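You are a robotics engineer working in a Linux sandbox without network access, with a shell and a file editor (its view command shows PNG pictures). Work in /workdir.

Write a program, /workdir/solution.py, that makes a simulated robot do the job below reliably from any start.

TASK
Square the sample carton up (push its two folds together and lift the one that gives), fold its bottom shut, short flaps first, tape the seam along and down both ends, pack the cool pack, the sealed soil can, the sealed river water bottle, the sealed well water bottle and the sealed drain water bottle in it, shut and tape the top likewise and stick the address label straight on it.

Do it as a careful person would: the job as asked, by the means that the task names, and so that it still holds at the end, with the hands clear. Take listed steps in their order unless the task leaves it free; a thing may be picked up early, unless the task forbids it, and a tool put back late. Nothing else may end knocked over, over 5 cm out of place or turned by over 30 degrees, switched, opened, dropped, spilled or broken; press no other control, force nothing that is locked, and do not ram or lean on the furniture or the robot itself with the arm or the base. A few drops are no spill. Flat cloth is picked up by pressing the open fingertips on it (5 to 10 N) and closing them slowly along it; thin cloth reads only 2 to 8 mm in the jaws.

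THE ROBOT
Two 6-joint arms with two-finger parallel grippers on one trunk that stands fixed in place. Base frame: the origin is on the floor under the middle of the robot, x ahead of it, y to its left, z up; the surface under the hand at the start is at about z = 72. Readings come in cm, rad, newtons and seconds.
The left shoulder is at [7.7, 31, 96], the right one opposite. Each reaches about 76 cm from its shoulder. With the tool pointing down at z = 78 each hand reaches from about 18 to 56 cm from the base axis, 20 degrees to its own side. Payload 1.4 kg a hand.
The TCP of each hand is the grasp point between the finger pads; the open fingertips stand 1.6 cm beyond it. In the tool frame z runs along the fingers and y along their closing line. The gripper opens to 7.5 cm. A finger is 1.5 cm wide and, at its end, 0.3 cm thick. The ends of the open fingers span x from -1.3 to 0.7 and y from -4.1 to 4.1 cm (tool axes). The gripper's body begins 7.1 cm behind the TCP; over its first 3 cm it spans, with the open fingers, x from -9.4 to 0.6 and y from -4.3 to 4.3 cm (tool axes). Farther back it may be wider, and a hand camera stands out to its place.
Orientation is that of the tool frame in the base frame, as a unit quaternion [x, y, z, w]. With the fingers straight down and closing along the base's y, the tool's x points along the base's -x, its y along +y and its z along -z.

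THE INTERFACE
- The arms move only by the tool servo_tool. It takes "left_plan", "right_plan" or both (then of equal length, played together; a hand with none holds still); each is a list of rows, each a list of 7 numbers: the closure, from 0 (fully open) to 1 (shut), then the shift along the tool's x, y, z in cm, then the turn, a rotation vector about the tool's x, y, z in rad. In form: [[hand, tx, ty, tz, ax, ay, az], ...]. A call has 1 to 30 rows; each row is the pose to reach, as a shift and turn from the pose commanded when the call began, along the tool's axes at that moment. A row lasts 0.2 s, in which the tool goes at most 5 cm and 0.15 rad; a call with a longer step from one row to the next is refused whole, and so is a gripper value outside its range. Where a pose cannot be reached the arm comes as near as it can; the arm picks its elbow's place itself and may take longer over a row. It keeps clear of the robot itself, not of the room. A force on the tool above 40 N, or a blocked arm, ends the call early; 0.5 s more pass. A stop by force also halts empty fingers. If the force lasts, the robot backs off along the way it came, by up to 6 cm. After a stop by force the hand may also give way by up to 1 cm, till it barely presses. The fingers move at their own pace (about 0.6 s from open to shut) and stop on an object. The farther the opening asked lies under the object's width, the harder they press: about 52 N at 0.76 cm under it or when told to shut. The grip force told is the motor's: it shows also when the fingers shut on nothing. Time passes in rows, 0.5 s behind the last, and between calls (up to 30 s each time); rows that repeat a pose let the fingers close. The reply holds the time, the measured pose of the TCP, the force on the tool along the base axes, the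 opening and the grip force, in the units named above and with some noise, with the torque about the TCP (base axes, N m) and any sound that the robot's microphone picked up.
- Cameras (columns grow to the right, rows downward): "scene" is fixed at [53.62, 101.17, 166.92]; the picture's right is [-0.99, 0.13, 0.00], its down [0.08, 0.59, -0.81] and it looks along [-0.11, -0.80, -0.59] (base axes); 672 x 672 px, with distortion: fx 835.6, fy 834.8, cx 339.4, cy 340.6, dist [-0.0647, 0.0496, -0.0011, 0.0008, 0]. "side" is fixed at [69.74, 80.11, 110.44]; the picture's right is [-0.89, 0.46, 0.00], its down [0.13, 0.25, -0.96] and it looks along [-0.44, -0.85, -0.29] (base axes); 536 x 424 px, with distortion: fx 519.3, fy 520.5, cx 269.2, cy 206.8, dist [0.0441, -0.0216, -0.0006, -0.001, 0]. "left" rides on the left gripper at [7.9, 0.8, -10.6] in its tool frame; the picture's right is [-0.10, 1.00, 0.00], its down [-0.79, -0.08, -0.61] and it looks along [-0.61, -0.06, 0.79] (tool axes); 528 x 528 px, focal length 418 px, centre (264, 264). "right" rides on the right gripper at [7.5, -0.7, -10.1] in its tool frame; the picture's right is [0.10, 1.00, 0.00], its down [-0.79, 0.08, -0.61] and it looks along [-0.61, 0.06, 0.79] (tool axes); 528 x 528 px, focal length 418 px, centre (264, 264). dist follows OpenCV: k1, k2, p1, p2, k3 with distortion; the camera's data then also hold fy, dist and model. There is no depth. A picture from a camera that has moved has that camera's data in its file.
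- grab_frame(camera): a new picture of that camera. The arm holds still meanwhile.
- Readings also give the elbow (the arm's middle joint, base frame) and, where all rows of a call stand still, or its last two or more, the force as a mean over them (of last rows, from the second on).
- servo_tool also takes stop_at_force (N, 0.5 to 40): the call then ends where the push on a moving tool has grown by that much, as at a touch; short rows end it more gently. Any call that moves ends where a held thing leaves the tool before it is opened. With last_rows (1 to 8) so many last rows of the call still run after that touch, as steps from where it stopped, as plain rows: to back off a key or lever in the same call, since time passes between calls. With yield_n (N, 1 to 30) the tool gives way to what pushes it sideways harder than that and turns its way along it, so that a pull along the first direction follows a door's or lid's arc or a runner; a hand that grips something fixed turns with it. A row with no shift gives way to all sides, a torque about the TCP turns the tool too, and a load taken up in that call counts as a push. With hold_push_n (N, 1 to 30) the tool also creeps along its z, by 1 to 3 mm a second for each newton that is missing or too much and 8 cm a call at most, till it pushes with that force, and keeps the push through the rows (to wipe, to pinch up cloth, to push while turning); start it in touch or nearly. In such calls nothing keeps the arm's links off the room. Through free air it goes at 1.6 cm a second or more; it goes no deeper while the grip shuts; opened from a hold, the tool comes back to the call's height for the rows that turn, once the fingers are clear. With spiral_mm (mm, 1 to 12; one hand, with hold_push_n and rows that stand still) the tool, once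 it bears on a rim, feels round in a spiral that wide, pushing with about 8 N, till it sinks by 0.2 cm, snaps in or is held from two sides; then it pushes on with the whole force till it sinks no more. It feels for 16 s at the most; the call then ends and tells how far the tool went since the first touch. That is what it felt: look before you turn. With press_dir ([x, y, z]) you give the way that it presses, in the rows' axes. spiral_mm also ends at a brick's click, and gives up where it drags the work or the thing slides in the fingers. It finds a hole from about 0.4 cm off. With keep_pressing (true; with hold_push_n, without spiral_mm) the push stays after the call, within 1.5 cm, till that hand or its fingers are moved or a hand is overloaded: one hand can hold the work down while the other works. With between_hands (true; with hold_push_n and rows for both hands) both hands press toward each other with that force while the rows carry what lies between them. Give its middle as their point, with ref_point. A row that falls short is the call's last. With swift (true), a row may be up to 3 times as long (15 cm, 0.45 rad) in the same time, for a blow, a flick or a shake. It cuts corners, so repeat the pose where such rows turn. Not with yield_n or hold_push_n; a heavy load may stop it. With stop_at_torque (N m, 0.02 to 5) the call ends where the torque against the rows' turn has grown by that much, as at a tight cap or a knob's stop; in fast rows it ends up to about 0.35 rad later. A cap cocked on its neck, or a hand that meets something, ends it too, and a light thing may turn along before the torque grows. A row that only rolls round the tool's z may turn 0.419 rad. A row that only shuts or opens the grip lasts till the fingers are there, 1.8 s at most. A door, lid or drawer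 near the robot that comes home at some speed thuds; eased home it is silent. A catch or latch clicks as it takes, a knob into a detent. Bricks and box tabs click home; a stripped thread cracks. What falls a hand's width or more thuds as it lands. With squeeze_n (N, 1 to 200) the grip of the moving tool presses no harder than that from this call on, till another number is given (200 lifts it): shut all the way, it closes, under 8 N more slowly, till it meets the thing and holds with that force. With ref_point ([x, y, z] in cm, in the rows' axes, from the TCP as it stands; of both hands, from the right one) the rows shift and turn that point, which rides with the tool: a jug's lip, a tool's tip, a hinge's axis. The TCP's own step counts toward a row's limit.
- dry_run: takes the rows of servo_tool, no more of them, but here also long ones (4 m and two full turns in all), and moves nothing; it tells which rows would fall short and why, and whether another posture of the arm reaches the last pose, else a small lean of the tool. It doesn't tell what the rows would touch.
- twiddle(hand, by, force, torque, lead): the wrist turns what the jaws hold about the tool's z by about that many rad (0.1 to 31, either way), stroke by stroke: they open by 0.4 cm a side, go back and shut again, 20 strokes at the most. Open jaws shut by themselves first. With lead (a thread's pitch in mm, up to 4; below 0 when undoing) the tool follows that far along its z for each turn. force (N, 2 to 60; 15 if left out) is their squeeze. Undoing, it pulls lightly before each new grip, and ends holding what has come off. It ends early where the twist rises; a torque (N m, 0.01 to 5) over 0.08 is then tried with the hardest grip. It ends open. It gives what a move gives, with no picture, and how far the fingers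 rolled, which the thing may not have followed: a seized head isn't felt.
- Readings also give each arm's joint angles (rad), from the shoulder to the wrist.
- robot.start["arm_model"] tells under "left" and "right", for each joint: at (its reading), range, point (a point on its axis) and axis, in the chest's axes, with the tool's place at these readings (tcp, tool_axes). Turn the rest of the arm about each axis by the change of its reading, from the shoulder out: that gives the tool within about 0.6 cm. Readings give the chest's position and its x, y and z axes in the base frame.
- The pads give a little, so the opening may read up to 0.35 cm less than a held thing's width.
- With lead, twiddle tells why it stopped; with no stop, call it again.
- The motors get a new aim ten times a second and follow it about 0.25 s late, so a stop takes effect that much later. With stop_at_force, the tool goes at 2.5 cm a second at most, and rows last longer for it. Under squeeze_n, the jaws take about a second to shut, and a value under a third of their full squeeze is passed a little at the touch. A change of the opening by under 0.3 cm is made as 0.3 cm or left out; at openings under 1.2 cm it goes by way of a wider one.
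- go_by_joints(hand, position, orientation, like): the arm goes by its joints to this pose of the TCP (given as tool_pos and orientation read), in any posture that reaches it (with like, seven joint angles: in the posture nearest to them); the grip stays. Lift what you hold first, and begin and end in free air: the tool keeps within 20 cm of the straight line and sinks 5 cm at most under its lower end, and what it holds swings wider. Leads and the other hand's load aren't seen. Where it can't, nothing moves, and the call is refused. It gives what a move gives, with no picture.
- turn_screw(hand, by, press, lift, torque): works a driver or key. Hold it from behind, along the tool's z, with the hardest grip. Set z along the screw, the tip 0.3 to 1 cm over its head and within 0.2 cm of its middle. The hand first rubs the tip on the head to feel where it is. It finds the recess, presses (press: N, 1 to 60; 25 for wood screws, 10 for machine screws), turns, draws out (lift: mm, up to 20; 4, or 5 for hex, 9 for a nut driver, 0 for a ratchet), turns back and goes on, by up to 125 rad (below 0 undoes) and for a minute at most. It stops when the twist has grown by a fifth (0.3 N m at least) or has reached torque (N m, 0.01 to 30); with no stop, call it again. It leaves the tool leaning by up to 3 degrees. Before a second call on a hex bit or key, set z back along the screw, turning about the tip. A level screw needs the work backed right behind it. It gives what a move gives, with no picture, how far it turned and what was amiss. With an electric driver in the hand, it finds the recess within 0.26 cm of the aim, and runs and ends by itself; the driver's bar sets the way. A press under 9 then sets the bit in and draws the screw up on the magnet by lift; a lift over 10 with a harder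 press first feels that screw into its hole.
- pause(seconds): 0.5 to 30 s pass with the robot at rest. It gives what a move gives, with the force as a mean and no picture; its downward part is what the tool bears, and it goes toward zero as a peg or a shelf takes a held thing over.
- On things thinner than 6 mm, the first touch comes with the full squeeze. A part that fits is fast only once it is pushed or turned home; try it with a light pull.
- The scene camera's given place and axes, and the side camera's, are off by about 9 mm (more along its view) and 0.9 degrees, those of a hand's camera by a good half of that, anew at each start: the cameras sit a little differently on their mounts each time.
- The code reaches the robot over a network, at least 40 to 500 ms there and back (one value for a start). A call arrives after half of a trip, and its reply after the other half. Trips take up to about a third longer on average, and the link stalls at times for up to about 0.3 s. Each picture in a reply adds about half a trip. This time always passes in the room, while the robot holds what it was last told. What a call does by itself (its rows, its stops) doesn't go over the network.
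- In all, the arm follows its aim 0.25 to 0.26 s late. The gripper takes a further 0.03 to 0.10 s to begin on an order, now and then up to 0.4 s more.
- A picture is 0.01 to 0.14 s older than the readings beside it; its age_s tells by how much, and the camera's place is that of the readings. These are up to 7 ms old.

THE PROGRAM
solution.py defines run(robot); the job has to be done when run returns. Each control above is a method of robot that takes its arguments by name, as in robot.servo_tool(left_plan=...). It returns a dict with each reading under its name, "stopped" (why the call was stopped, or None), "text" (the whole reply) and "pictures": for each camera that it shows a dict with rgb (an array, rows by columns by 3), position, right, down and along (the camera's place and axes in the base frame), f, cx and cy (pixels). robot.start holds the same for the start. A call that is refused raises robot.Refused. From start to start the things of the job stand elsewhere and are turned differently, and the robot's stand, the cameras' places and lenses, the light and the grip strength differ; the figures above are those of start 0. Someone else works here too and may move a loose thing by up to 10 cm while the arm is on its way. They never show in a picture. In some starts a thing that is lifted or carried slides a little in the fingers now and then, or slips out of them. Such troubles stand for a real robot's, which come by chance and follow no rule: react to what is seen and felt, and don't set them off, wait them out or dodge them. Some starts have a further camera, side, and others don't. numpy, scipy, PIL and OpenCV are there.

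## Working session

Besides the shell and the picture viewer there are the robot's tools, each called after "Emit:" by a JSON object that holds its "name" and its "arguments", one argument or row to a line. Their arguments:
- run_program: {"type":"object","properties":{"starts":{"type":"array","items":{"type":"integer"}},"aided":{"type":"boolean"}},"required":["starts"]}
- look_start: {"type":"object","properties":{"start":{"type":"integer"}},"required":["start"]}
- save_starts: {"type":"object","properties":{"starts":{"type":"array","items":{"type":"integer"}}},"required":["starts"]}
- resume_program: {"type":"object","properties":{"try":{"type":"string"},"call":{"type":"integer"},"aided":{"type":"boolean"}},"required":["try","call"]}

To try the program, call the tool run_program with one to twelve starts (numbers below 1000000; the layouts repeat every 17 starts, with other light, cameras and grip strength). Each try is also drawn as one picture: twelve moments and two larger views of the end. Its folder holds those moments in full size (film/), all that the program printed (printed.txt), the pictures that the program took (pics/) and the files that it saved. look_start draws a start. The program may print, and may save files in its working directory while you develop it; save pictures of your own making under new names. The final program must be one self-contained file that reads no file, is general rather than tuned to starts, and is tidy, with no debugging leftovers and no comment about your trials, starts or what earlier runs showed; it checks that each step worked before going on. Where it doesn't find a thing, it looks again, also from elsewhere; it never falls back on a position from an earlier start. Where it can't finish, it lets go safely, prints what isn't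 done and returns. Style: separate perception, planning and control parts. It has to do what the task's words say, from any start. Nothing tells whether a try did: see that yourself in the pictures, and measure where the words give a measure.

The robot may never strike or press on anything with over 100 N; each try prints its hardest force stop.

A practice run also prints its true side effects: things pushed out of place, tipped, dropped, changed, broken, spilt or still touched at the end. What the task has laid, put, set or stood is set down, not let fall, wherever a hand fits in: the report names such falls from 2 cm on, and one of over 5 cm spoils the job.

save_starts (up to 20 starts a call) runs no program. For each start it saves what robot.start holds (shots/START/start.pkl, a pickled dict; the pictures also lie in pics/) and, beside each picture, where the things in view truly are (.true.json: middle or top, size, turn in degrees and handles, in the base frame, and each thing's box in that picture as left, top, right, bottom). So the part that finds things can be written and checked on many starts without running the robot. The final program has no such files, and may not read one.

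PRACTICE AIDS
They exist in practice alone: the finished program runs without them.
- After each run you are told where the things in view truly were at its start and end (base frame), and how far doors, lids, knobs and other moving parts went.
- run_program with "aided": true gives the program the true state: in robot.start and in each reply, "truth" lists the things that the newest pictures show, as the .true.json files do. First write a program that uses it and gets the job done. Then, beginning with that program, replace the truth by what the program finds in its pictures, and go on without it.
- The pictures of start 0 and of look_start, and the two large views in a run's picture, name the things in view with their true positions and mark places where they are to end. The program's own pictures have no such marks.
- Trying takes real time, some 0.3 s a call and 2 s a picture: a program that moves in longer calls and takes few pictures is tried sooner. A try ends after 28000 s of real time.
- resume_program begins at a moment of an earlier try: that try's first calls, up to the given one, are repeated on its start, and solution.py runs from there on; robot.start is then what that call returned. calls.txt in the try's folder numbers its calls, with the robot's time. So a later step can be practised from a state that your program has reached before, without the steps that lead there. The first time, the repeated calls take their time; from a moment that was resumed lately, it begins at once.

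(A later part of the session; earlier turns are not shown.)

```bash
cd /workdir; cat src/g_gun.py; dev/show grasp_gun release_gun shift_gun stage_gun return_gun lose_gun lay_gun holds_gun take_gun
```

```text
# ---- shifting the tape gun

WORK_AREA = np.array([45, -8, TABLE_Z])


def room_at_gun(arm, hold, places, solids, lifts=(0, 6), **conditions):
    """The room for the hand that holds the gun at these places, and over them."""
    rots = np.array([place.rot for place in places])
    pos = np.array([place.origin for place in places]) + rots @ (hold.pos + GUN_MID * Z)
    return np.min([ease(arm, pos + lift * Z, rots @ hold.rot, hold.gap, solids, **conditions) for lift in lifts], 0)


def room_to_lift(arm, places, solids):
    """The room for taking the gun as it is held for taping."""
    return np.minimum(room_at_gun(arm, GUN_GRIP, places, solids, (0,)),
                      room_at_gun(arm, GUN_GRIP, places, solids, (4, 9, 14), held=HELD_GUN.spheres))


def gun_spheres(places):
    return np.array([place.world(GUN_SPHERES[:, :3] + GUN_MID * Z) for place in places])


def gun_fits(world, places):
    """Whether the gun may lie at these places: on the table, and no nearer to anything than it is."""
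    rooms = clearance(gun_spheres([world.gun.place, *places]), GUN_SPHERES[:, 3], world.solids(world.gun))
    plate = np.array([place.world([[-3, -2, 0], [-3, 2, 0], [12, -4, 0], [4, 4, 0]]) for place in places])
    return (rooms[1:] > min(1.8, rooms[0] - 0.2)) & (world.table.inset(plate).min(-1) > 0)


def off_work(places):
    return norm(gun_spheres(places) - WORK_AREA).min(-1)


def misplacement(place, home):
    """1 where a thing begins to be out of place."""
    return max(place.distance(home) / 5, abs(wrap(place.yaw - home.yaw)) / 30)


def places_about(place, reach, step, turns):
    shifts = np.arange(-reach, reach + 1, step)
    return [place.moved(*change) for change in grid(shifts, shifts, turns)]


def plan_gun_shift(world, arm, goals, merits):
    """The hold and the places through which to slide the gun to the best of the goals.

    Where no single hold goes all the way, the path ends at a place from which another one does.
    """
    start, solids, order = world.gun.place, world.solids(world.gun), np.argsort(-merits)[:150]
    paths = [[start.toward(goals[index], share) for share in np.linspace(0, 1, 5)] for index in order]
    stops = [place for path in paths for place in path]
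    merits = np.where(gun_fits(world, stops).reshape(-1, 5).all(1), merits[order], -np.inf)
    rooms = np.array([room_at_gun(arm, hold, stops, solids).reshape(-1, 5) for hold in GUN_HOLDS])
    onward = np.minimum.accumulate(rooms[..., ::-1], -1)[..., ::-1].max(0)
    rooms = np.minimum(np.minimum.accumulate(rooms, -1), onward)
    total = np.where(rooms > -0.8, merits[:, None] + np.minimum(rooms, 2) - [np.inf, 1.8, 1.7, 1.6, 0], -np.inf)
    total -= np.linspace(0, 0.4, len(GUN_HOLDS))[:, None, None]
    if total.max() == -np.inf:
        raise Setback('no way to shift the tape gun')
    hold, path, last = np.unravel_index(total.argmax(), total.shape)
    return GUN_HOLDS[hold], paths[path][:last + 1]


def staging_places(world, arm):
    """Places near its own, and off the work area, where the gun can be taken for taping; and their merits."""
    places = places_about(world.gun_home, 18, 2, np.arange(-75, 76, 7.5))
    places = [place for place, fits in zip(places, gun_fits(world, places)) if fits]
    rooms = room_to_lift(arm, places, world.solids(world.gun))
    places, rooms = [place for place, room in zip(places, rooms) if room > 1], rooms[rooms > 1]
    if not places:
        return None
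    misplaced = np.array([misplacement(place, world.gun_home) for place in places])
    return places, np.minimum(rooms, 2.6) + np.minimum(off_work(places), 30) / 4 - misplaced
# n_tape.py
    def grasp_gun(self, hold):
        hands, gun = self.hands, self.world.gun
        self.travel(RIGHT, on_gun(gun.place, hold).raised(6.5))
        gun.place = self.confirm(gun, RIGHT)
        grip = on_gun(gun.place, hold)
        hands.descend(RIGHT, grip.raised(4), grip)
        hands.grip(RIGHT, 0)
        if abs(hold.gap - 2.2 - hands.gap(RIGHT)) > 0.5:
            raise Setback('the tape gun is not in the fingers')
        return grip.opened(0)
# n_tape.py
    def release_gun(self, hold, place):
        self.world.gun.place = place
        self.hands.grip(RIGHT, hold.gap)
        self.hands.move(1.5, right=on_gun(place, hold).raised(7))
# n_tape.py
    def shift_gun(self, goals, merits):
        hold, path = plan_gun_shift(self.world, self.arms[RIGHT], goals, merits)
        self.grasp_gun(hold)
        self.hands.move(0.8, 3, right=[on_gun(place, hold).opened(0) for place in path])
        self.release_gun(hold, path[-1])
        self.find(self.world.gun, [RIGHT])
# n_tape.py
    def stage_gun(self):
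        """Slide the gun to where the hand can take it as taping needs it. Returns whether it lies there."""
        world, arm = self.world, self.arms[RIGHT]
        self.find(world.gun, [RIGHT])
        world.gun_home = world.gun_home or world.gun.place
        for attempt in range(4):
            ready = room_to_lift(arm, [world.gun.place], world.solids(world.gun))[0] > 0.6
            if ready and (attempt or self.work or off_work([world.gun.place]) > 24):
                return True
            goals = staging_places(world, arm)
            if not goals:
                break
            self.shift_gun(*goals)
        return False
# n_tape.py
    def return_gun(self):
        """Slide the gun back to its own place."""
        world = self.world
        self.find(world.gun, [RIGHT])
        goals = places_about(world.gun_home, 2, 1, np.arange(-12, 13, 6))
        for limit in (0.45, 0.65, 0.75):
            if misplacement(world.gun.place, world.gun_home) > limit:
                self.shift_gun(goals, -3 * np.array([misplacement(goal, world.gun_home) for goal in goals]))
        if misplacement(world.gun.place, world.gun_home) > 0.9:
            raise Setback('the tape gun is not back in its place')
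# n_tape.py
    def take_gun(self):
        grip = self.grasp_gun(GUN_GRIP)
        self.hands.loads[RIGHT] = HELD_GUN
        self.hands.move(1.0, right=[grip.raised(height) for height in (0.5, 13)])
# n_tape.py
    def holds_gun(self):
        return self.hands.loads[RIGHT].weight == HELD_GUN.weight
# n_tape.py
    def lose_gun(self):
        """The gun has slipped out: expect it under the place where it was."""
        pose = self.hands.pose(RIGHT)
        self.world.gun.place = Place(*pose.point(in_hand(GUN_GRIP, ZERO))[:2], bearing((pose.rot @ GUN_GRIP.rot.T)[:, 0]))
        self.hands.loads[RIGHT] = Load()
# n_tape.py
    def lay_gun(self):
        hands, place = self.hands, self.world.gun.place
        grip = on_gun(place, GUN_GRIP).opened(0)
        self.travel(RIGHT, grip.raised(13), without=(self.world.gun,))
        hands.move(1.2, right=grip.raised(2.5))
        hands.move(CREEP, right=[grip, grip.raised(-0.3).pushing(-HELD_GUN.weight * Z, at=HELD_GUN.centre)])
        hands.loads[RIGHT] = Load()
        hands.targets[RIGHT] = hands.targets[RIGHT].slack()
        self.release_gun(GUN_GRIP, place)
```

```bash
cd /workdir; ls; ls dev src tmp | head -120; wc -c src/*.py; cat dev/todo.py; cat dev/devrun.py
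```

```text
dev
pics
runs
shots
solution.py
src
start0
tmp
dev:
__pycache__
arm.py
at.py
base.py
build
col.py
crop.py
ctl.py
devrun.py
dry.py
dups.py
ed.py
exp.py
fold.py
gun.py
kin.py
lg
lq
mont.py
resume.txt
show
sol.py
stub.py
summ
todo.py
todo_main.py

src:
a_geometry.py
b_robot.py
b_things.py
c_control.py
d_perception.py
e_planning.py
f_motions.py
g_gun.py
g_layout.py
h_items.py
j_worker.py
k_items.py
l_erect.py
m_fold.py
n_tape.py
o_turn.py
p_label.py
z_job.py

tmp:
a.txt
a1.py
a2.py
a3.py
b.txt
bl.py
c1.py
cal.py
cal2.py
cal3.py
cal4.py
colstat.py
d18.py
data.pkl
draw.py
dry2.py
f1.py
f2.py
f3.py
f4.py
f5.py
f6.py
f7.py
f8.py
fd.py
fe.py
fe2.py
fing.py
fitf.py
fitk.py
fk.py
fk2.py
flt.py
fv.py
g1.py
g2.py
g3.py
h1.py
h2.py
hs.py
k1.py
k2.py
k3.py
l1.py
l2.py
lay.py
lay_0.pkl
lay_11.pkl
lay_8.pkl
lay_9.pkl
leaf.py
lf.py
ly.py
m0.png
m1.png
m2.png
maps.py
obs.pkl
off.py
p1.py
p2.py
p3.py
p4.py
p4a.txt
p4b.txt
p5.py
p6.py
p7.py
p8.py
p9.py
pin.py
  7443 src/a_geometry.py
  7429 src/b_robot.py
 13551 src/b_things.py
 11179 src/c_control.py
 22676 src/d_perception.py
  9086 src/e_planning.py
 17995 src/f_motions.py
  3627 src/g_gun.py
 11887 src/g_layout.py
  8491 src/h_items.py
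 14334 src/j_worker.py
  5028 src/k_items.py
  8666 src/l_erect.py
  8290 src/m_fold.py
  9901 src/n_tape.py
  4135 src/o_turn.py
  2994 src/p_label.py
  3674 src/z_job.py
170386 total
from devrun import *
STOP=9
def things(j): print('   off',*[f'{t.name[:5]}{off(t)}' for t in j.world.things() if isinstance(t,Thing) and norm(np.nan_to_num(off(t))*[1,1,.2])>1.3])
_step,_fb,_find,_let=Job.take_step,Worker.find_box,Worker.find,Job.let_go
def take_step(j,name,step):
    S.watch=2<=j.steps_done<=11 and j.steps_done!=8; t=time.process_time()
    ok=_step(j,name,step)
    if j.steps_done==0: print({k[:5]:np.round(v,2).tolist() for k,v in j.scores.items()},j.residual)
    if j.steps_done==1 and ok: print('F',j.flat_place.moved(8).numbers,'W',j.work.numbers,'gun',j.world.gun.place.numbers,j.world.gun_home.numbers)
    if j.steps_done in (6,11) and ok: ends(j)
    if j.steps_done==12: print(j.hold,j.scores.get('peeled'))
    if j.steps_done==13: snap(); print(S.truth['address label'],j.world.carton.numbers)
    things(j); j.steps_done+=ok; checkpoint(f'{j.steps_done} {name} {"" if ok else "FAILED"} cpu={time.process_time()-t:.0f}'); j.steps_done-=ok
    if j.steps_done+1==STOP: raise Done
    return ok
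def ends(j):
    b=j.world.carton; out=[]
    for hand,s in ((RIGHT,1),(LEFT,-1)):
        arm=j.arms[hand]; c=b.place.at(s*END_U,0,b.top-4); n=s*b.place.u
        q,seen,eyes=sample_views(arm,j.eyes.mount(hand),c[None],(18,30),j.world.solids(),j.hands.spheres(OTHER[hand]),3000)
        x,y,_=np.moveaxis(image_points(arm,j.eyes.mount(hand),q,c[None]),-1,0)
        sc=unit(eyes-c)@n-3*((abs(x[:,0])>.4)|(y[:,0]<-.4)|(y[:,0]>-.1))
        j.travel(hand,q[sc.argmax()],FULL_GAP); p=j.eyes.take(hand); rgb=S.reply['pictures'][hand]['rgb']; j.park(hand)
        vv,hh=np.meshgrid(np.arange(-9,9,.05),np.arange(1,-11,-.05)); P=b.place.world(np.dstack([0*vv+s*END_U,s*vv,b.top+hh]))
        px=p.project(P); px=(px[0] if isinstance(px,tuple) else px).astype(np.float32)
        im=cv2.remap(np.ascontiguousarray(rgb[...,::-1]),px[...,0],px[...,1],cv2.INTER_LINEAR)
        for d in range(0,11): cv2.line(im,(0,20+20*d),(25 if d%5==0 else 12,20+20*d),(0,255,255),1)
        out.append(im)
    cv2.imwrite(f'ends{j.steps_done+1}.png',np.hstack(out))
def find_box(j,*a,**k):
    try: return _fb(j,*a,**k)
    finally:
        try: boxerr()
        except Exception as e: print('   box ?',e)
def find(j,t,*a,**k):
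    try: return _find(j,t,*a,**k)
    finally: print('   find',t.name,t.place.numbers,'err',off(t),np.round(j.scores.get(t.name,0),2).tolist())
_check=Worker.check_things
def check_things(j):
    before={t.name:t.place for t in j.world.loose()}; _check(j)
    for t in j.world.loose():
        if t.place.distance(before[t.name])>1: print('MOVED',t.name,t.place.numbers-before[t.name].numbers,getattr(t,'lying',''))
Worker.check_things=check_things
def let_go(j): snap(); return _let(j)
Job.take_step,Worker.find_box,Worker.find,Job.let_go=take_step,find_box,find,let_go
def main(j):
    w=j.world
    if os.path.exists('/workdir/dev/once.py'): exec(open('/workdir/dev/once.py').read(),{**globals(),'j':j,'w':w,'hands':j.hands})
    j.run()
"""dev harness: logging, checkpoints, truth. dev/todo.py: RESUME=(try,call) or None; main(job)"""
import sys,os,glob,pickle,shutil,traceback,time
import sol
from sol import *
np.set_printoptions(precision=1,suppress=True,linewidth=200)
class Done(BaseException): pass
class S: n=0; truth={}; last={}; job=None; free=[]; pics=False; watch=False; shown={}; at=np.zeros(5)
short=lambda n:n.replace('sample ','').replace('sealed ','').replace('red ','').replace('carton leaflet','leaflet')
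def note(r):
    if 'truth' in r: S.last={short(x['name']):x for x in r['truth']}; S.truth.update(S.last)
f=lambda v,n=1:','.join(f'{x:.{n}f}' for x in v)
def where():
    fr=[x for x in traceback.extract_stack() if x.filename.endswith(('sol.py','todo.py')) and x.name not in ('call','send','play','move','follow','grip','take','relax','settle','travel','main','<lambda>')]
    return f'{fr[-1].name}:{fr[-1].lineno}' if fr else 'todo'
_call,_send=Hands.call,Hands.send
def call(s,name,**k):
    S.n+=1; r=_call(s,name,**k); note(r); S.reply=r
    if name=='go_by_joints': print(f'#{S.n} anchor',k['hand'],s.lag(k['hand']),r['stopped'],r['text'][:0])
    if name=='grab_frame' and S.pics: print(f'#{S.n} pic',k['camera'],where())
    return r
def send(s,rows,opt):
    err=''
    try: _send(s,rows,opt)
    except Stopped as e: err='STOP '+str(e)[:90]; raise
    finally:
        out=[]
        for h,(_,_,g) in rows[-1].items():
            p=s.pose(h); out.append(f"{h[0].upper()} {f(g.point(),0)} e{f(p.point()-g.point())} a{np.degrees(norm(to_rotvec(p.rot@g.rot.T))):.0f} g{s.gap(h):.1f}"+(f' F{f(g.wrench[:3],0)}' if g.wrench.any() else ''))
            if not g.wrench.any() and not s.loads[h].weight and not err: S.free.append((h,s.arms[h].solve(*s.command[h])[0],s.read_joints(h),s.drag[h].copy(),where()))
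            if h==RIGHT and s.loads[h].weight>3 and isinstance(S.job.world.carton,Box): b=S.job.world.carton; out.append('roller '+f(b.place.local(p.point(HELD_ROLLER))-b.top*Z)+roller_truth(b))
        x=[l[:110] for l in S.reply['text'].split('\n') if not l.startswith(('t:','stops so far','stopped in','left_','right_','chest','left joints allow','right joints allow','head pan'))]
        print(f'#{S.n}',where(),' | '.join(out),err,*x)
        if S.watch and 'carton' in S.last: flaps(True)
Hands.call,Hands.send=call,send
_take=Packer.take_item
def take_item(s,c): print('carry',c.item.name,c.hand,c.dip,c.shift,round(c.pick_head),c.foot,c.set_head,round(c.merit,1),c.final); return _take(s,c)
Packer.take_item=take_item
mark=lambda r:[r['t']/20,*r['left_tool_pos'],*r['right_tool_pos'],*r['left_orientation'],*r['right_orientation']]
def lookup(r):
    best=(9e9,)
    for p in sorted(glob.glob('/workdir/runs/*/state/index.txt')):
        for l in open(p):
            n,*m=map(float,l.split()); d=norm(np.array(m)-mark(r))
            if d<best[0]+.002: best=d,p.replace('index.txt',f'{int(n)}.pkl'),int(n)
    print('resume',best); assert best[0]<6,best; return best[1:]
def checkpoint(tag=''):
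    os.makedirs('state',exist_ok=True); h=S.job.hands; r,h.robot=h.robot,None; h.reading={k:v for k,v in h.reading.items() if k!='pictures'}
    pickle.dump((S.job.__dict__,S.truth,S.last),open(f'state/{S.n}.pkl','wb')); h.robot=r
    open('state/index.txt','a').write(' '.join(map(str,[S.n,*mark(h.reading)]))+'\n'); print(f'== checkpoint {S.n} {tag} t={h.reading["t"]:.0f}')
def snap(cam='scene'): S.job.hands.call('grab_frame',camera=cam)
def say(*a): print(*a); print(*a,file=S.out)
def off(thing):
    x=S.truth.get(thing.name)
    if x is None or thing.place is None: return np.full(3,np.nan)
    d=thing.place.numbers-[*x['centre'][:2],x['yaw']]; return np.r_[d[:2],wrap(d[2],thing.period) if thing.period else 0]
def flaps(news=False):
    c=S.truth['carton']; s=f"   T {c['centre']} yaw {c['yaw']:.0f} tilt {c['tilt']}{'' if 'carton' in S.last else ' (old)'} |"
    for k,x in sorted(S.last.items()):
        if 'now' in x and k.startswith('carton'):
            w=k.split()[1:]; key=w[0][0].upper()+w[1][0]
            if not news or abs(S.shown.get(key,0)-x['now'])>1.5: s+=' '+key+f"={x['now']:.0f}"; S.shown[key]=x['now']
    now=np.r_[c['centre'],c['yaw']/4,c['tilt']/4]
    if not news or not s.endswith('|') or norm(now-S.at)>.35: print(s); S.at=now
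def upgrade(w):
    for b in w.bottles:
        if not isinstance(b,Bottle): p=b.place; b.__class__=Bottle; b.__init__(b.name,{'r':BLUE,'w':GREEN,'d':RED}[b.name[0]]); b.place=p
def run(robot):
    for n in ('todo','sol'): shutil.copy(f'/workdir/dev/{n}.py',f'{n}_copy.py')
    S.out=sys.stdout; sys.stdout=open('log.txt','w',buffering=1)
    import todo
    try:
        cls=getattr(sol,'Job',Worker)
        if robot.start.get('t',1)>0.01:
            p,n=lookup(robot.start); d,S.truth,S.last=pickle.load(open(p,'rb'))
            S.job=cls.__new__(cls); S.job.__dict__.update(d); S.job.hands.robot=robot; S.n=n; upgrade(S.job.world); c=S.job.world.carton; S.job.hands.__dict__.setdefault('adrift',set()); S.job.__dict__.setdefault('last_seen',c if c is S.job.world.flat else c.at())
        else: S.job=cls(robot); note(robot.start)
        todo.main(S.job)
    except Done: pass
    except Exception:
        say('ABORT',''.join(traceback.format_exception(*sys.exc_info())[-3:])[-600:])
        try: snap()
        except Exception: pass
    finally:
        checkpoint('end'); pickle.dump(S.free,open('free.pkl','wb')); sys.stdout=S.out
def true_box(box):
    T=S.truth; c={k:np.array(T['carton'+k]['centre']) if 'carton'+k in S.last else None for k in ('',' back wall',' left wall',' right wall')}
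    f,b,l,r=c.values(); yaw=T['carton']['yaw']
    if box.lying:
        sh=[x['now'] for k,x in S.last.items() if k in('carton left wall','carton right wall')]
        return np.array([*T['carton']['centre'][:2],yaw,sh[0] if sh else np.nan,0,0,0,0])
    mid=(f+b)/2 if f is not None and b is not None else (l+r)/2 if l is not None and r is not None else np.full(3,np.nan)
    yaw=box.place.yaw+wrap(yaw-box.place.yaw,180); sh=[x['now'] for k,x in S.last.items() if k in('carton left wall','carton right wall')]
    s=(bearing(b-f)-yaw)%180 if f is not None and b is not None else np.nan
    end='bottom' if box.on_flaps else 'top'; names=('right','back','left','front') if box.on_flaps else ('right','front','left','back')
    return np.array([*mid[:2],yaw,s]+[S.last.get(f'carton {n} {end} flap',{}).get('now',np.nan) for n in names])
def boxerr(tag=''):
    b=S.job.world.carton; t=true_box(b); print('   box',tag,b.numbers,'err',b.numbers-t,S.job.scores.get('box'))

def roller_truth(b): return ''
```

```bash
cd /workdir; cat src/z_job.py; cat dev/build; cat dev/show; cat dev/summ
```

```text
class Job(Labeller):
    """The whole job. Each step goes by what was last seen, so that it can be begun again after a setback."""

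    TRIES = 4

    def __init__(self, robot):
        super().__init__(robot)
        self.flat_place, self.steps_done = None, 0

    def steps(self):
        return [('find everything on the table', self.survey),
                ('make room', self.make_room),
                ('square the carton up', self.open_carton),
                ('stand it up', self.stand_up),
                ('fold the short bottom flaps', self.fold_shorts),
                ('fold the long bottom flaps', self.fold_longs),
                ('tape the bottom', self.seal),
                ('turn the box over', self.turn_over),
                ('pack the samples', self.fill_box),
                ('fold the short top flaps', self.fold_shorts),
                ('fold the long top flaps', self.fold_longs),
                ('tape the top', self.seal),
                ('take the label', self.take_label),
                ('stick the label on', self.stick_label),
                ('put the tape gun back', self.return_gun)]

    def make_room(self):
        """Lay the gun ready, choose where to work and clear that space."""
        self.stage_gun()
        self.flat_place, self.work, self.zone = plan_layout(self.world, self.arms)
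        self.clear(self.zone)
        self.park(*HANDS)

    def fill_box(self):
        self.zone = NO_SPHERES
        self.pack()

    def let_go(self):
        """Come out of whatever the hands were doing, put down what they hold, and park."""
        hands, world, carton = self.hands, self.world, self.world.carton
        with suppress(Setback):
            hands.relax(*HANDS)
        if self.holds_gun() and hands.gap(RIGHT) < 1:
            self.lose_gun()
        if carton is not world.flat:
            world.carton = carton.at(angles=[0] * 4)                # flaps may spring up
        try:
            for hand in (RIGHT, LEFT):
                self.withdraw(hand)
            if self.holds_gun():
                self.park(LEFT)
                self.lay_gun()
            elif any(load.weight for load in hands.loads.values()):
                self.regain(self.carry)
            self.park(*HANDS)
        finally:
            world.carton = carton

    def take_step(self, name, step):
        """Returns whether the step has worked, at once or after setbacks."""
        for attempt in range(self.TRIES):
            try:
                if attempt:
                    self.let_go()
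                if attempt and self.steps_done:
                    self.find_carton()
                if self.steps_done > 1:
                    self.check_things()
                    self.clear(self.zone)
                if self.steps_done > 7 and self.world.label_waiting and attempt < 2:
                    self.centre_box()
                step()
                return True
            except Setback as setback:
                print(f'Setback while trying to {name}: {setback}')
        return False

    def run(self):
        for name, step in self.steps()[self.steps_done:]:
            if not self.take_step(name, step):
                break
            self.steps_done += 1
        with suppress(Setback):
            self.let_go()
            if self.world.gun_home and misplacement(self.world.gun.place, self.world.gun_home) > 0.9:
                self.return_gun()
                self.park(RIGHT)
        left = [name for name, _ in self.steps()[self.steps_done:]]
        print('Not done: ' + '; '.join(left) if left else 'The carton is packed, taped and labelled.')


def run(robot):
    Job(robot).run()
#!/bin/bash
# builds dev/sol.py from src; "build final" also writes solution.py
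cat /workdir/src/[a-z]_*.py > /workdir/dev/sol.py
if [ "$1" = final ]; then cp /workdir/dev/sol.py /workdir/solution.py; else cp /workdir/dev/stub.py /workdir/solution.py; fi
python3 -m py_compile /workdir/dev/sol.py
python3 /workdir/dev/dups.py
#!/usr/bin/env python3
# show NAME... : print functions/methods/classes from src
import sys,glob,ast
for p in sorted(glob.glob('/workdir/src/*.py')):
    s=open(p).read(); L=s.split('\n')
    for n in ast.walk(ast.parse(s)):
        if isinstance(n,(ast.FunctionDef,ast.ClassDef)) and n.name in sys.argv[1:]:
            print('#',p[13:]); print('\n'.join(l for l in L[n.lineno-1:n.end_lineno] if l.strip()))
#!/bin/bash
# summary of runs: checkpoints, setbacks, aborts
for d in /workdir/runs/$1*; do echo "--- $(basename $d): $(grep '^== ' $d/log.txt | awk '{printf "%s@%s ", $4, $3}')"; grep -h "Setback\|Trying\|ABORT\|Error\|MOVED\|Not done\|labelled\|thud\|FAILED" $d/log.txt | cut -c1-${2:-150}; done
```

```bash
cd /workdir; cat src/b_things.py | grep -v '^\s*$'
```

```text
# =====================================================================================================
# Models of the things
# =====================================================================================================
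# Classes of pixels. HIDDEN is whatever the robot covers or the picture doesn't hold.
PLAIN, TABLE, CARD, RED, GREEN, BLUE, AZURE, DARK, PALE, HIDDEN = range(10)
SEEN, DULL = frozenset(range(HIDDEN)), frozenset((PLAIN, DARK))
CORNERS = grid(*[(-1, 1)] * 3)
def cuboid(us, vs, heights):
    return grid(us, vs, heights)
def drum(u, v, radius, heights):
    rim = radius * heading(np.arange(0, 360, 22.5)) + [u, v, 0]
    return np.vstack([rim + height * Z for height in heights])
def patch(us, vs, height, step=2.0):
    return grid(*(np.linspace(*span, 1 + math.ceil(np.ptp(span) / step)) for span in (us, vs)), [height])
def ring(u, v, radii, height):
    return np.vstack([radius * heading(np.arange(0, 360, 45) + 22.5 * i) + [u, v, height]
                      for i, radius in enumerate(radii)])
def border(us, vs, height, step=3.0):
    return np.vstack([patch(us, (v, v), height, step) for v in vs] + [patch((u, u), vs, height, step) for u in us])
class Thing:
    """A rigid thing on the table.
    pattern: groups of (points, the classes seen there), by which it is searched for.
    outlines: (convex pieces, their classes, the classes beside them), by which it is measured.
    blocks: (u range, v range, heights, rounding) that it fills.
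    period: the turn that brings it onto itself; 0 if it is round.
    """
    def __init__(self, name, pattern, outlines, blocks, period):
        self.name, self.pattern, self.outlines, self.blocks, self.period = name, pattern, outlines, blocks, period
        self.radius = max(math.hypot(np.abs(us).max(), np.abs(vs).max()) + extra for us, vs, _, extra in blocks)
        self.place = None
    def solids(self, place=None):
        return [Solid.on(place or self.place, *block) for block in self.blocks]
    def forms(self):
        """The thing in each of the ways in which it may rest on the table."""
        return [self]
class Item(Thing):
    """A thing to pack; the fingertips take it `grip_height` over its foot, where it is `width` wide."""
    def __init__(self, name, pattern, outlines, block, period, width, grip_height, weight):
        super().__init__(name, pattern, outlines, [block], period)
        self.width, self.grip_height, self.weight = width, grip_height, weight
        self.height, self.reach = block[2][1], max(0, block[0][1] - width / 2)
class Bottle(Item):
    """It stands and is taken by its cap; or it has fallen over, its cap along u, and is taken by its body."""
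    def __init__(self, name, colour, lying=False):
        self.colour, self.lying, cap = colour, lying, drum(0, 0, 1.53, (6.15, 7.6))
        if lying:
            cap, body = (piece[:, ::-1] + [-3.8, 0, 1.95] for piece in (cap, drum(0, 0, 1.95, (0, 5))))
            pattern = [(patch((2.7, 3.5), (-0.7, 0.7), 2.0, 0.8), {colour}),
                       (patch((-3, 0.5), (-1, 1), 2.0, 1.0), {PALE, PLAIN}),
                       (np.vstack([patch((-2, 4), (v, v), 2.0) for v in (-3.6, 3.6)]), SEEN - {colour, PALE})]
            outlines = [([cap], {colour}, {TABLE}), ([body], {PALE, PLAIN}, {TABLE})]
            super().__init__(name, pattern, outlines, ((-3.8, 3.8), (-1.95, 1.95), (0, 3.9), 0), 360, 3.9, 0.9, 0.8)
        else:
            pattern = [(ring(0, 0, (0.5, 1.0), 7.2), {colour}), (ring(0, 0, (2.9, 3.4), 7.2), SEEN - {colour})]
            outlines = [([cap], {colour}, SEEN - {colour, DARK})]
            super().__init__(name, pattern, outlines, ((0, 0), (0, 0), (0, 7.6), 1.95), 0, 3.0, 5.7, 0.8)
    def forms(self):
        other = Bottle(self.name, self.colour, not self.lying)
        other.place = self.place
        return [self, other]
def make_can():
    pattern = [(ring(0, 0, (0.8, 1.5, 2.1), 3.2), {PALE}), (ring(0, 0, (4.0, 4.6), 3.2), {TABLE})]
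    outlines = [([drum(0, 0, 2.7, (3.2,))], {PALE}, SEEN - {PALE})]
    return Item('soil can', pattern, outlines, ((0, 0), (0, 0), (0, 3.2), 2.7), 0, 5.4, 1.0, 1.0)
def make_cool_pack():
    pattern = [(patch((-4, 4), (-1.9, 1.9), 2.4, 1.3), {AZURE}),
               (border((-6.2, 6.2), (-3.9, 3.9), 2.0), SEEN - {AZURE})]
    outlines = [([cuboid((-4.7, 4.7), (-2.3, 2.3), (0, 2.4)), cuboid((-4.9, 4.9), (-2.6, 2.6), (0.5, 1.9))],
                 {AZURE}, {TABLE})]
    return Item('cool pack', pattern, outlines, ((-5.8, 5.8), (-2.6, 2.6), (0, 2.4), 0), 180, 5.2, 0.8, 1.3)
class Table:
    """The table top. A wall with a sill stands behind it, and other furniture may stand at its sides."""
    def __init__(self, place, half):
        self.place, self.half = place, half
    def inset(self, points):
        """How far points lie within the top's edges."""
        return (self.half - np.abs(self.place.local(points)[..., :2])).min(-1)
    def surroundings(self):
        depth, width = self.half
        return [Solid.on(self.place, (depth + 3, depth + 60), (-200, 200), (-70, 150)),
                Solid.on(self.place, (min(depth, 63 - depth) - 1, depth + 9), (-200, 200), (6, 15))] + [
            Solid.on(self.place, (8 - depth, depth + 3), (side * (width + 9), side * (width + 90)), (-70, 14))
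            for side in (-1, 1)]
class Leaflet(Thing):
    """The instruction card; it faces along -v and leans back."""
    WIDTH, FOOT, HEIGHT, LEAN = 21.0, 9.65, 26.5, 30
    def __init__(self):
        def face(us, height):
            v = height * sin(self.LEAN) / cos(self.LEAN) - self.FOOT
            return patch(us, (v, v), height, 4.0)
        across = -self.WIDTH, self.WIDTH
        pattern = [(face((-19, 19), height), {PALE, CARD, PLAIN}) for height in (2.0, 10.0, 20.0)] + [
            (patch((-19, 19), (-11.5, -11.5), 0.0, 4.0), {TABLE}),
            (np.vstack([patch((u, u), (-10, 2), 0.0, 3.0) for u in (-23, 23)]), {TABLE})]
        pieces = [np.vstack([face(across, height)[[0, -1]] for height in (0, self.HEIGHT)]),
                  cuboid(across, (-self.FOOT, self.FOOT), (0.2,))]
        super().__init__('leaflet', pattern, [(pieces, {PALE, PLAIN}, {TABLE})],
                         [(across, (-self.FOOT, self.FOOT), (0, 0.4), 0), (across, (2, 7), (0, 19), 0)], 360)
    def solids(self, place=None):
        place, slope = place or self.place, self.HEIGHT / cos(self.LEAN) / 2
        rot = place.rot @ spin(0, math.radians(-self.LEAN))
        face = Solid(place.at(0, -self.FOOT) + rot @ [0, 0.3, slope], [self.WIDTH, 0.3, slope], rot)
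        return super().solids(place) + [face]
LABEL_HEIGHT, LABEL_LENGTH = 7.5, 11.4
def make_feeder():
    """The feeder, placed by its label: the label's free end points along -v."""
    pattern = [(patch((-3, 3), (-5, 3), LABEL_HEIGHT), {PALE}),
               (patch((-3, 3), (4.7, 4.7), LABEL_HEIGHT), {BLUE, AZURE}),
               (np.vstack([patch((u, u), (0, 7), LABEL_HEIGHT) for u in (-4.9, 4.9)]), DULL),
               (patch((-3, 3), (7.2, 7.2), LABEL_HEIGHT), DULL)]
    outlines = [([cuboid((-3.8, 3.8), (-5.7, 5.7), (LABEL_HEIGHT,))], {PALE, BLUE, AZURE}, DULL | {TABLE})]
    return Thing('address label', pattern, outlines, [((-6, 6), (-3.3, 8.5), (0, 7.5), 0)], 360)
GUN_MID = 2.9                                                       # height of the lying gun's middle plane
ROLLER, ROLL = np.array([14.15, -5.05, 0.0]), np.array([3.3, 0.9, 0.0])
ROLLER_RADIUS = 1.2
GUN_SPHERES = np.array(
    [[u, -1.7, 0, 1.9] for u in (-14, -11, -8, -5)]
    + [[*(ROLL + 3.2 * heading(angle) + side * Z), 2.3] for angle in range(0, 360, 45) for side in (-1, 1)]
    + [[u, v, side, 1.5] for u, v in (ROLLER[:2], (12.8, -3.2), (10.5, -3)) for side in (-1.6, 1.6)])
def make_gun():
    """The tape gun on its side; u runs from the handle to the head."""
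    pattern = [(ring(*ROLL[:2], (1.5, 3.0), 5.3), {RED}), (ring(*ROLL[:2], (4.5, 4.7), 5.3), {CARD}),
               (patch((-14, -4.5), (-1.7, -1.7), 4.2, 1.0), {RED}), (ring(*ROLLER[:2], (0.5,), 5.0), DULL),
               (np.vstack([ring(*ROLLER[:2], (2.6,), 4.0)[[0, 6, 7]], ring(*ROLL[:2], (7.0,), 4.0)[1:4]]), {TABLE})]
    outlines = [([drum(*ROLL[:2], 3.75, (5.3,))], {RED}, {CARD}),
                ([cuboid((-15.2, -3.5), (-2.7, -0.7), (1.5, 4.3))], {RED}, {TABLE}),
                ([drum(*ROLL[:2], 5.35, (0.5, 5.3))], {CARD}, {TABLE}),
                ([drum(*ROLLER[:2], ROLLER_RADIUS, (0.4, 5.4))], DULL, {TABLE, PALE})]
    blocks = [((-15.4, -2), (-2.8, -0.6), (0, 4.5), 0), ((3.3, 3.3), (0.9, 0.9), (0, 5.8), 5.35),
              ((8, 15.4), (-6.3, -1.5), (0, 5.6), 0)]
    return Thing('tape gun', pattern, outlines, blocks, 360)
HALF_LENGTH, HALF_WIDTH, BOARD = 11.7, 8.18, 0.36                   # of the walls' middle planes
FLAP, LONG_HINGE, SHORT_HINGE = 8.05, 5.07, 4.7                     # hinges: from the walls' middle
FLAT_ENDS, FLAT_SIDE = (-11.55, 27.6), LONG_HINGE + FLAP
def make_flat_carton():
    """The flat carton, placed by its lower long wall: folds at u = FLAT_ENDS, bottom flaps along -v."""
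    inner = (FLAT_ENDS[0] + 1.5, FLAT_ENDS[1] - 1.5), (1.5 - FLAT_SIDE, FLAT_SIDE - 1.5)
    outer = (FLAT_ENDS[0] - 1.5, FLAT_ENDS[1] + 1.5), (-1.5 - FLAT_SIDE, FLAT_SIDE + 1.5)
    pattern = [(border(*inner, 1.0, 4.0), {CARD}), (border(*outer, 0.5, 4.0), SEEN - {CARD})]
    pieces = [cuboid(FLAT_ENDS, (-LONG_HINGE, LONG_HINGE), (0, 0.7)),
              cuboid((-11.3, 11.3), (-FLAT_SIDE, FLAT_SIDE), (0, 0.36)),
              cuboid((4.7, 27.3), (-FLAT_SIDE, FLAT_SIDE), (0.9, 1.25)),
              cuboid((-11.3, 27.3), (-12.75, 12.75), (0.4, 0.8))]
    blocks = [(FLAT_ENDS, (-FLAT_SIDE, FLAT_SIDE), (0, 1.3), 0)]
    return Thing('carton', pattern, [(pieces, {CARD}, {TABLE, PLAIN, PALE})], blocks, 360)
RIGHT_END, FAR_SIDE, LEFT_END, NEAR_SIDE = SIDES = (0, 90, 180, 270)        # the walls, by the way they face
def panel(middle, along, normal, rise, low, high):
    """A sheet of board that reaches `along` to both sides and from low to high in the direction `rise`."""
    return Solid(middle + (low + high) / 2 * rise, [norm(along), BOARD / 2, (high - low) / 2],
                 np.array([unit(along), normal, rise]).T)
class Box:
    """The opened carton. It lies on a long wall, stands on its lower flaps or stands on its shut bottom."""
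    name = 'carton'
    def __init__(self, place, shear, lying=False, on_flaps=True):
        self.place, self.shear, self.lying, self.on_flaps = place, shear, lying, on_flaps
        self.angles = dict.fromkeys(SIDES, 0.0)                     # of the upper flaps; 90 is shut
    @property
    def middle(self):
        """The height of the walls' middle."""
        return FLAT_SIDE if self.on_flaps else LONG_HINGE + BOARD / 2
    @property
    def top(self):
        """The height of the upper face when it is shut."""
        return self.middle + LONG_HINGE + BOARD / 2
    @property
    def numbers(self):
        return np.array([*self.place.numbers, self.shear, *self.angles.values()])
    def like(self, numbers):
        box = Box(Place(*numbers[:3]), numbers[3], self.lying, self.on_flaps)
        box.angles = dict(zip(SIDES, numbers[4:]))
        return box
    def at(self, place=None, shear=None, angles=None):
        return self.like([*(place or self.place).numbers, shear or self.shear, *(angles or self.angles.values())])
    def sprung(self):
        """The shut box as it would be if one long flap or both had sprung up again."""
        return [self.at(angles=[87, far, 87, near]) for far, near in ((32, 90), (90, 38), (44, 44))]
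    def upright(self):
        return Box(self.place, self.shear, on_flaps=False)
    def panels(self):
        """The walls, with the lower flaps, and the upper flaps."""
        a, b, panels = HALF_LENGTH * X, HALF_WIDTH * heading(self.shear), []
        for side, middle, along in zip(SIDES, (a, b, -a, -b), (b, -a, -b, a)):
            hinge, out, angle = LONG_HINGE if side % 180 else SHORT_HINGE, np.cross(unit(along), Z), self.angles[side]
            panels += [panel(middle, along, out, Z, -hinge - (FLAP if self.on_flaps else BOARD / 2), hinge),
                       panel(middle + hinge * Z, along - 0.35 * unit(along), cos(angle) * out + sin(angle) * Z,
                             cos(angle) * Z - sin(angle) * out, 0, FLAP)]
        if not self.on_flaps:
            panels.append(panel(-LONG_HINGE * Z, a, Z, Y, -HALF_WIDTH, HALF_WIDTH))
        rot = self.place.rot @ spin(0, math.pi / 2 * self.lying)
        centre = self.place.origin + (rot @ b + BOARD / 2 * Z if self.lying else self.middle * Z)
        return [Solid(centre + rot @ solid.centre, solid.half, rot @ solid.rot) for solid in panels]
    def pieces(self):
        return [solid.centre + (CORNERS * solid.half) @ solid.rot.T for solid in self.panels()]
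    def solids(self):
        corners = self.place.local(np.vstack(self.pieces()))
        return [Solid.on(self.place, *np.c_[corners.min(0), corners.max(0)])]
    def on_flap(self, side, angle, radius, along=0.0, proud=0.0):
        """A point on an upper flap at this angle, and the way that folds the flap further."""
        out = heading(self.place.yaw + side)
        half, hinge = (HALF_WIDTH, LONG_HINGE) if side % 180 else (HALF_LENGTH, SHORT_HINGE)
        push = -cos(angle) * out - sin(angle) * Z
        return (self.place.at(0, 0, self.middle + hinge) + half * out + along * np.cross(Z, out)
                + radius * (cos(angle) * Z - sin(angle) * out) - proud * push), push
```

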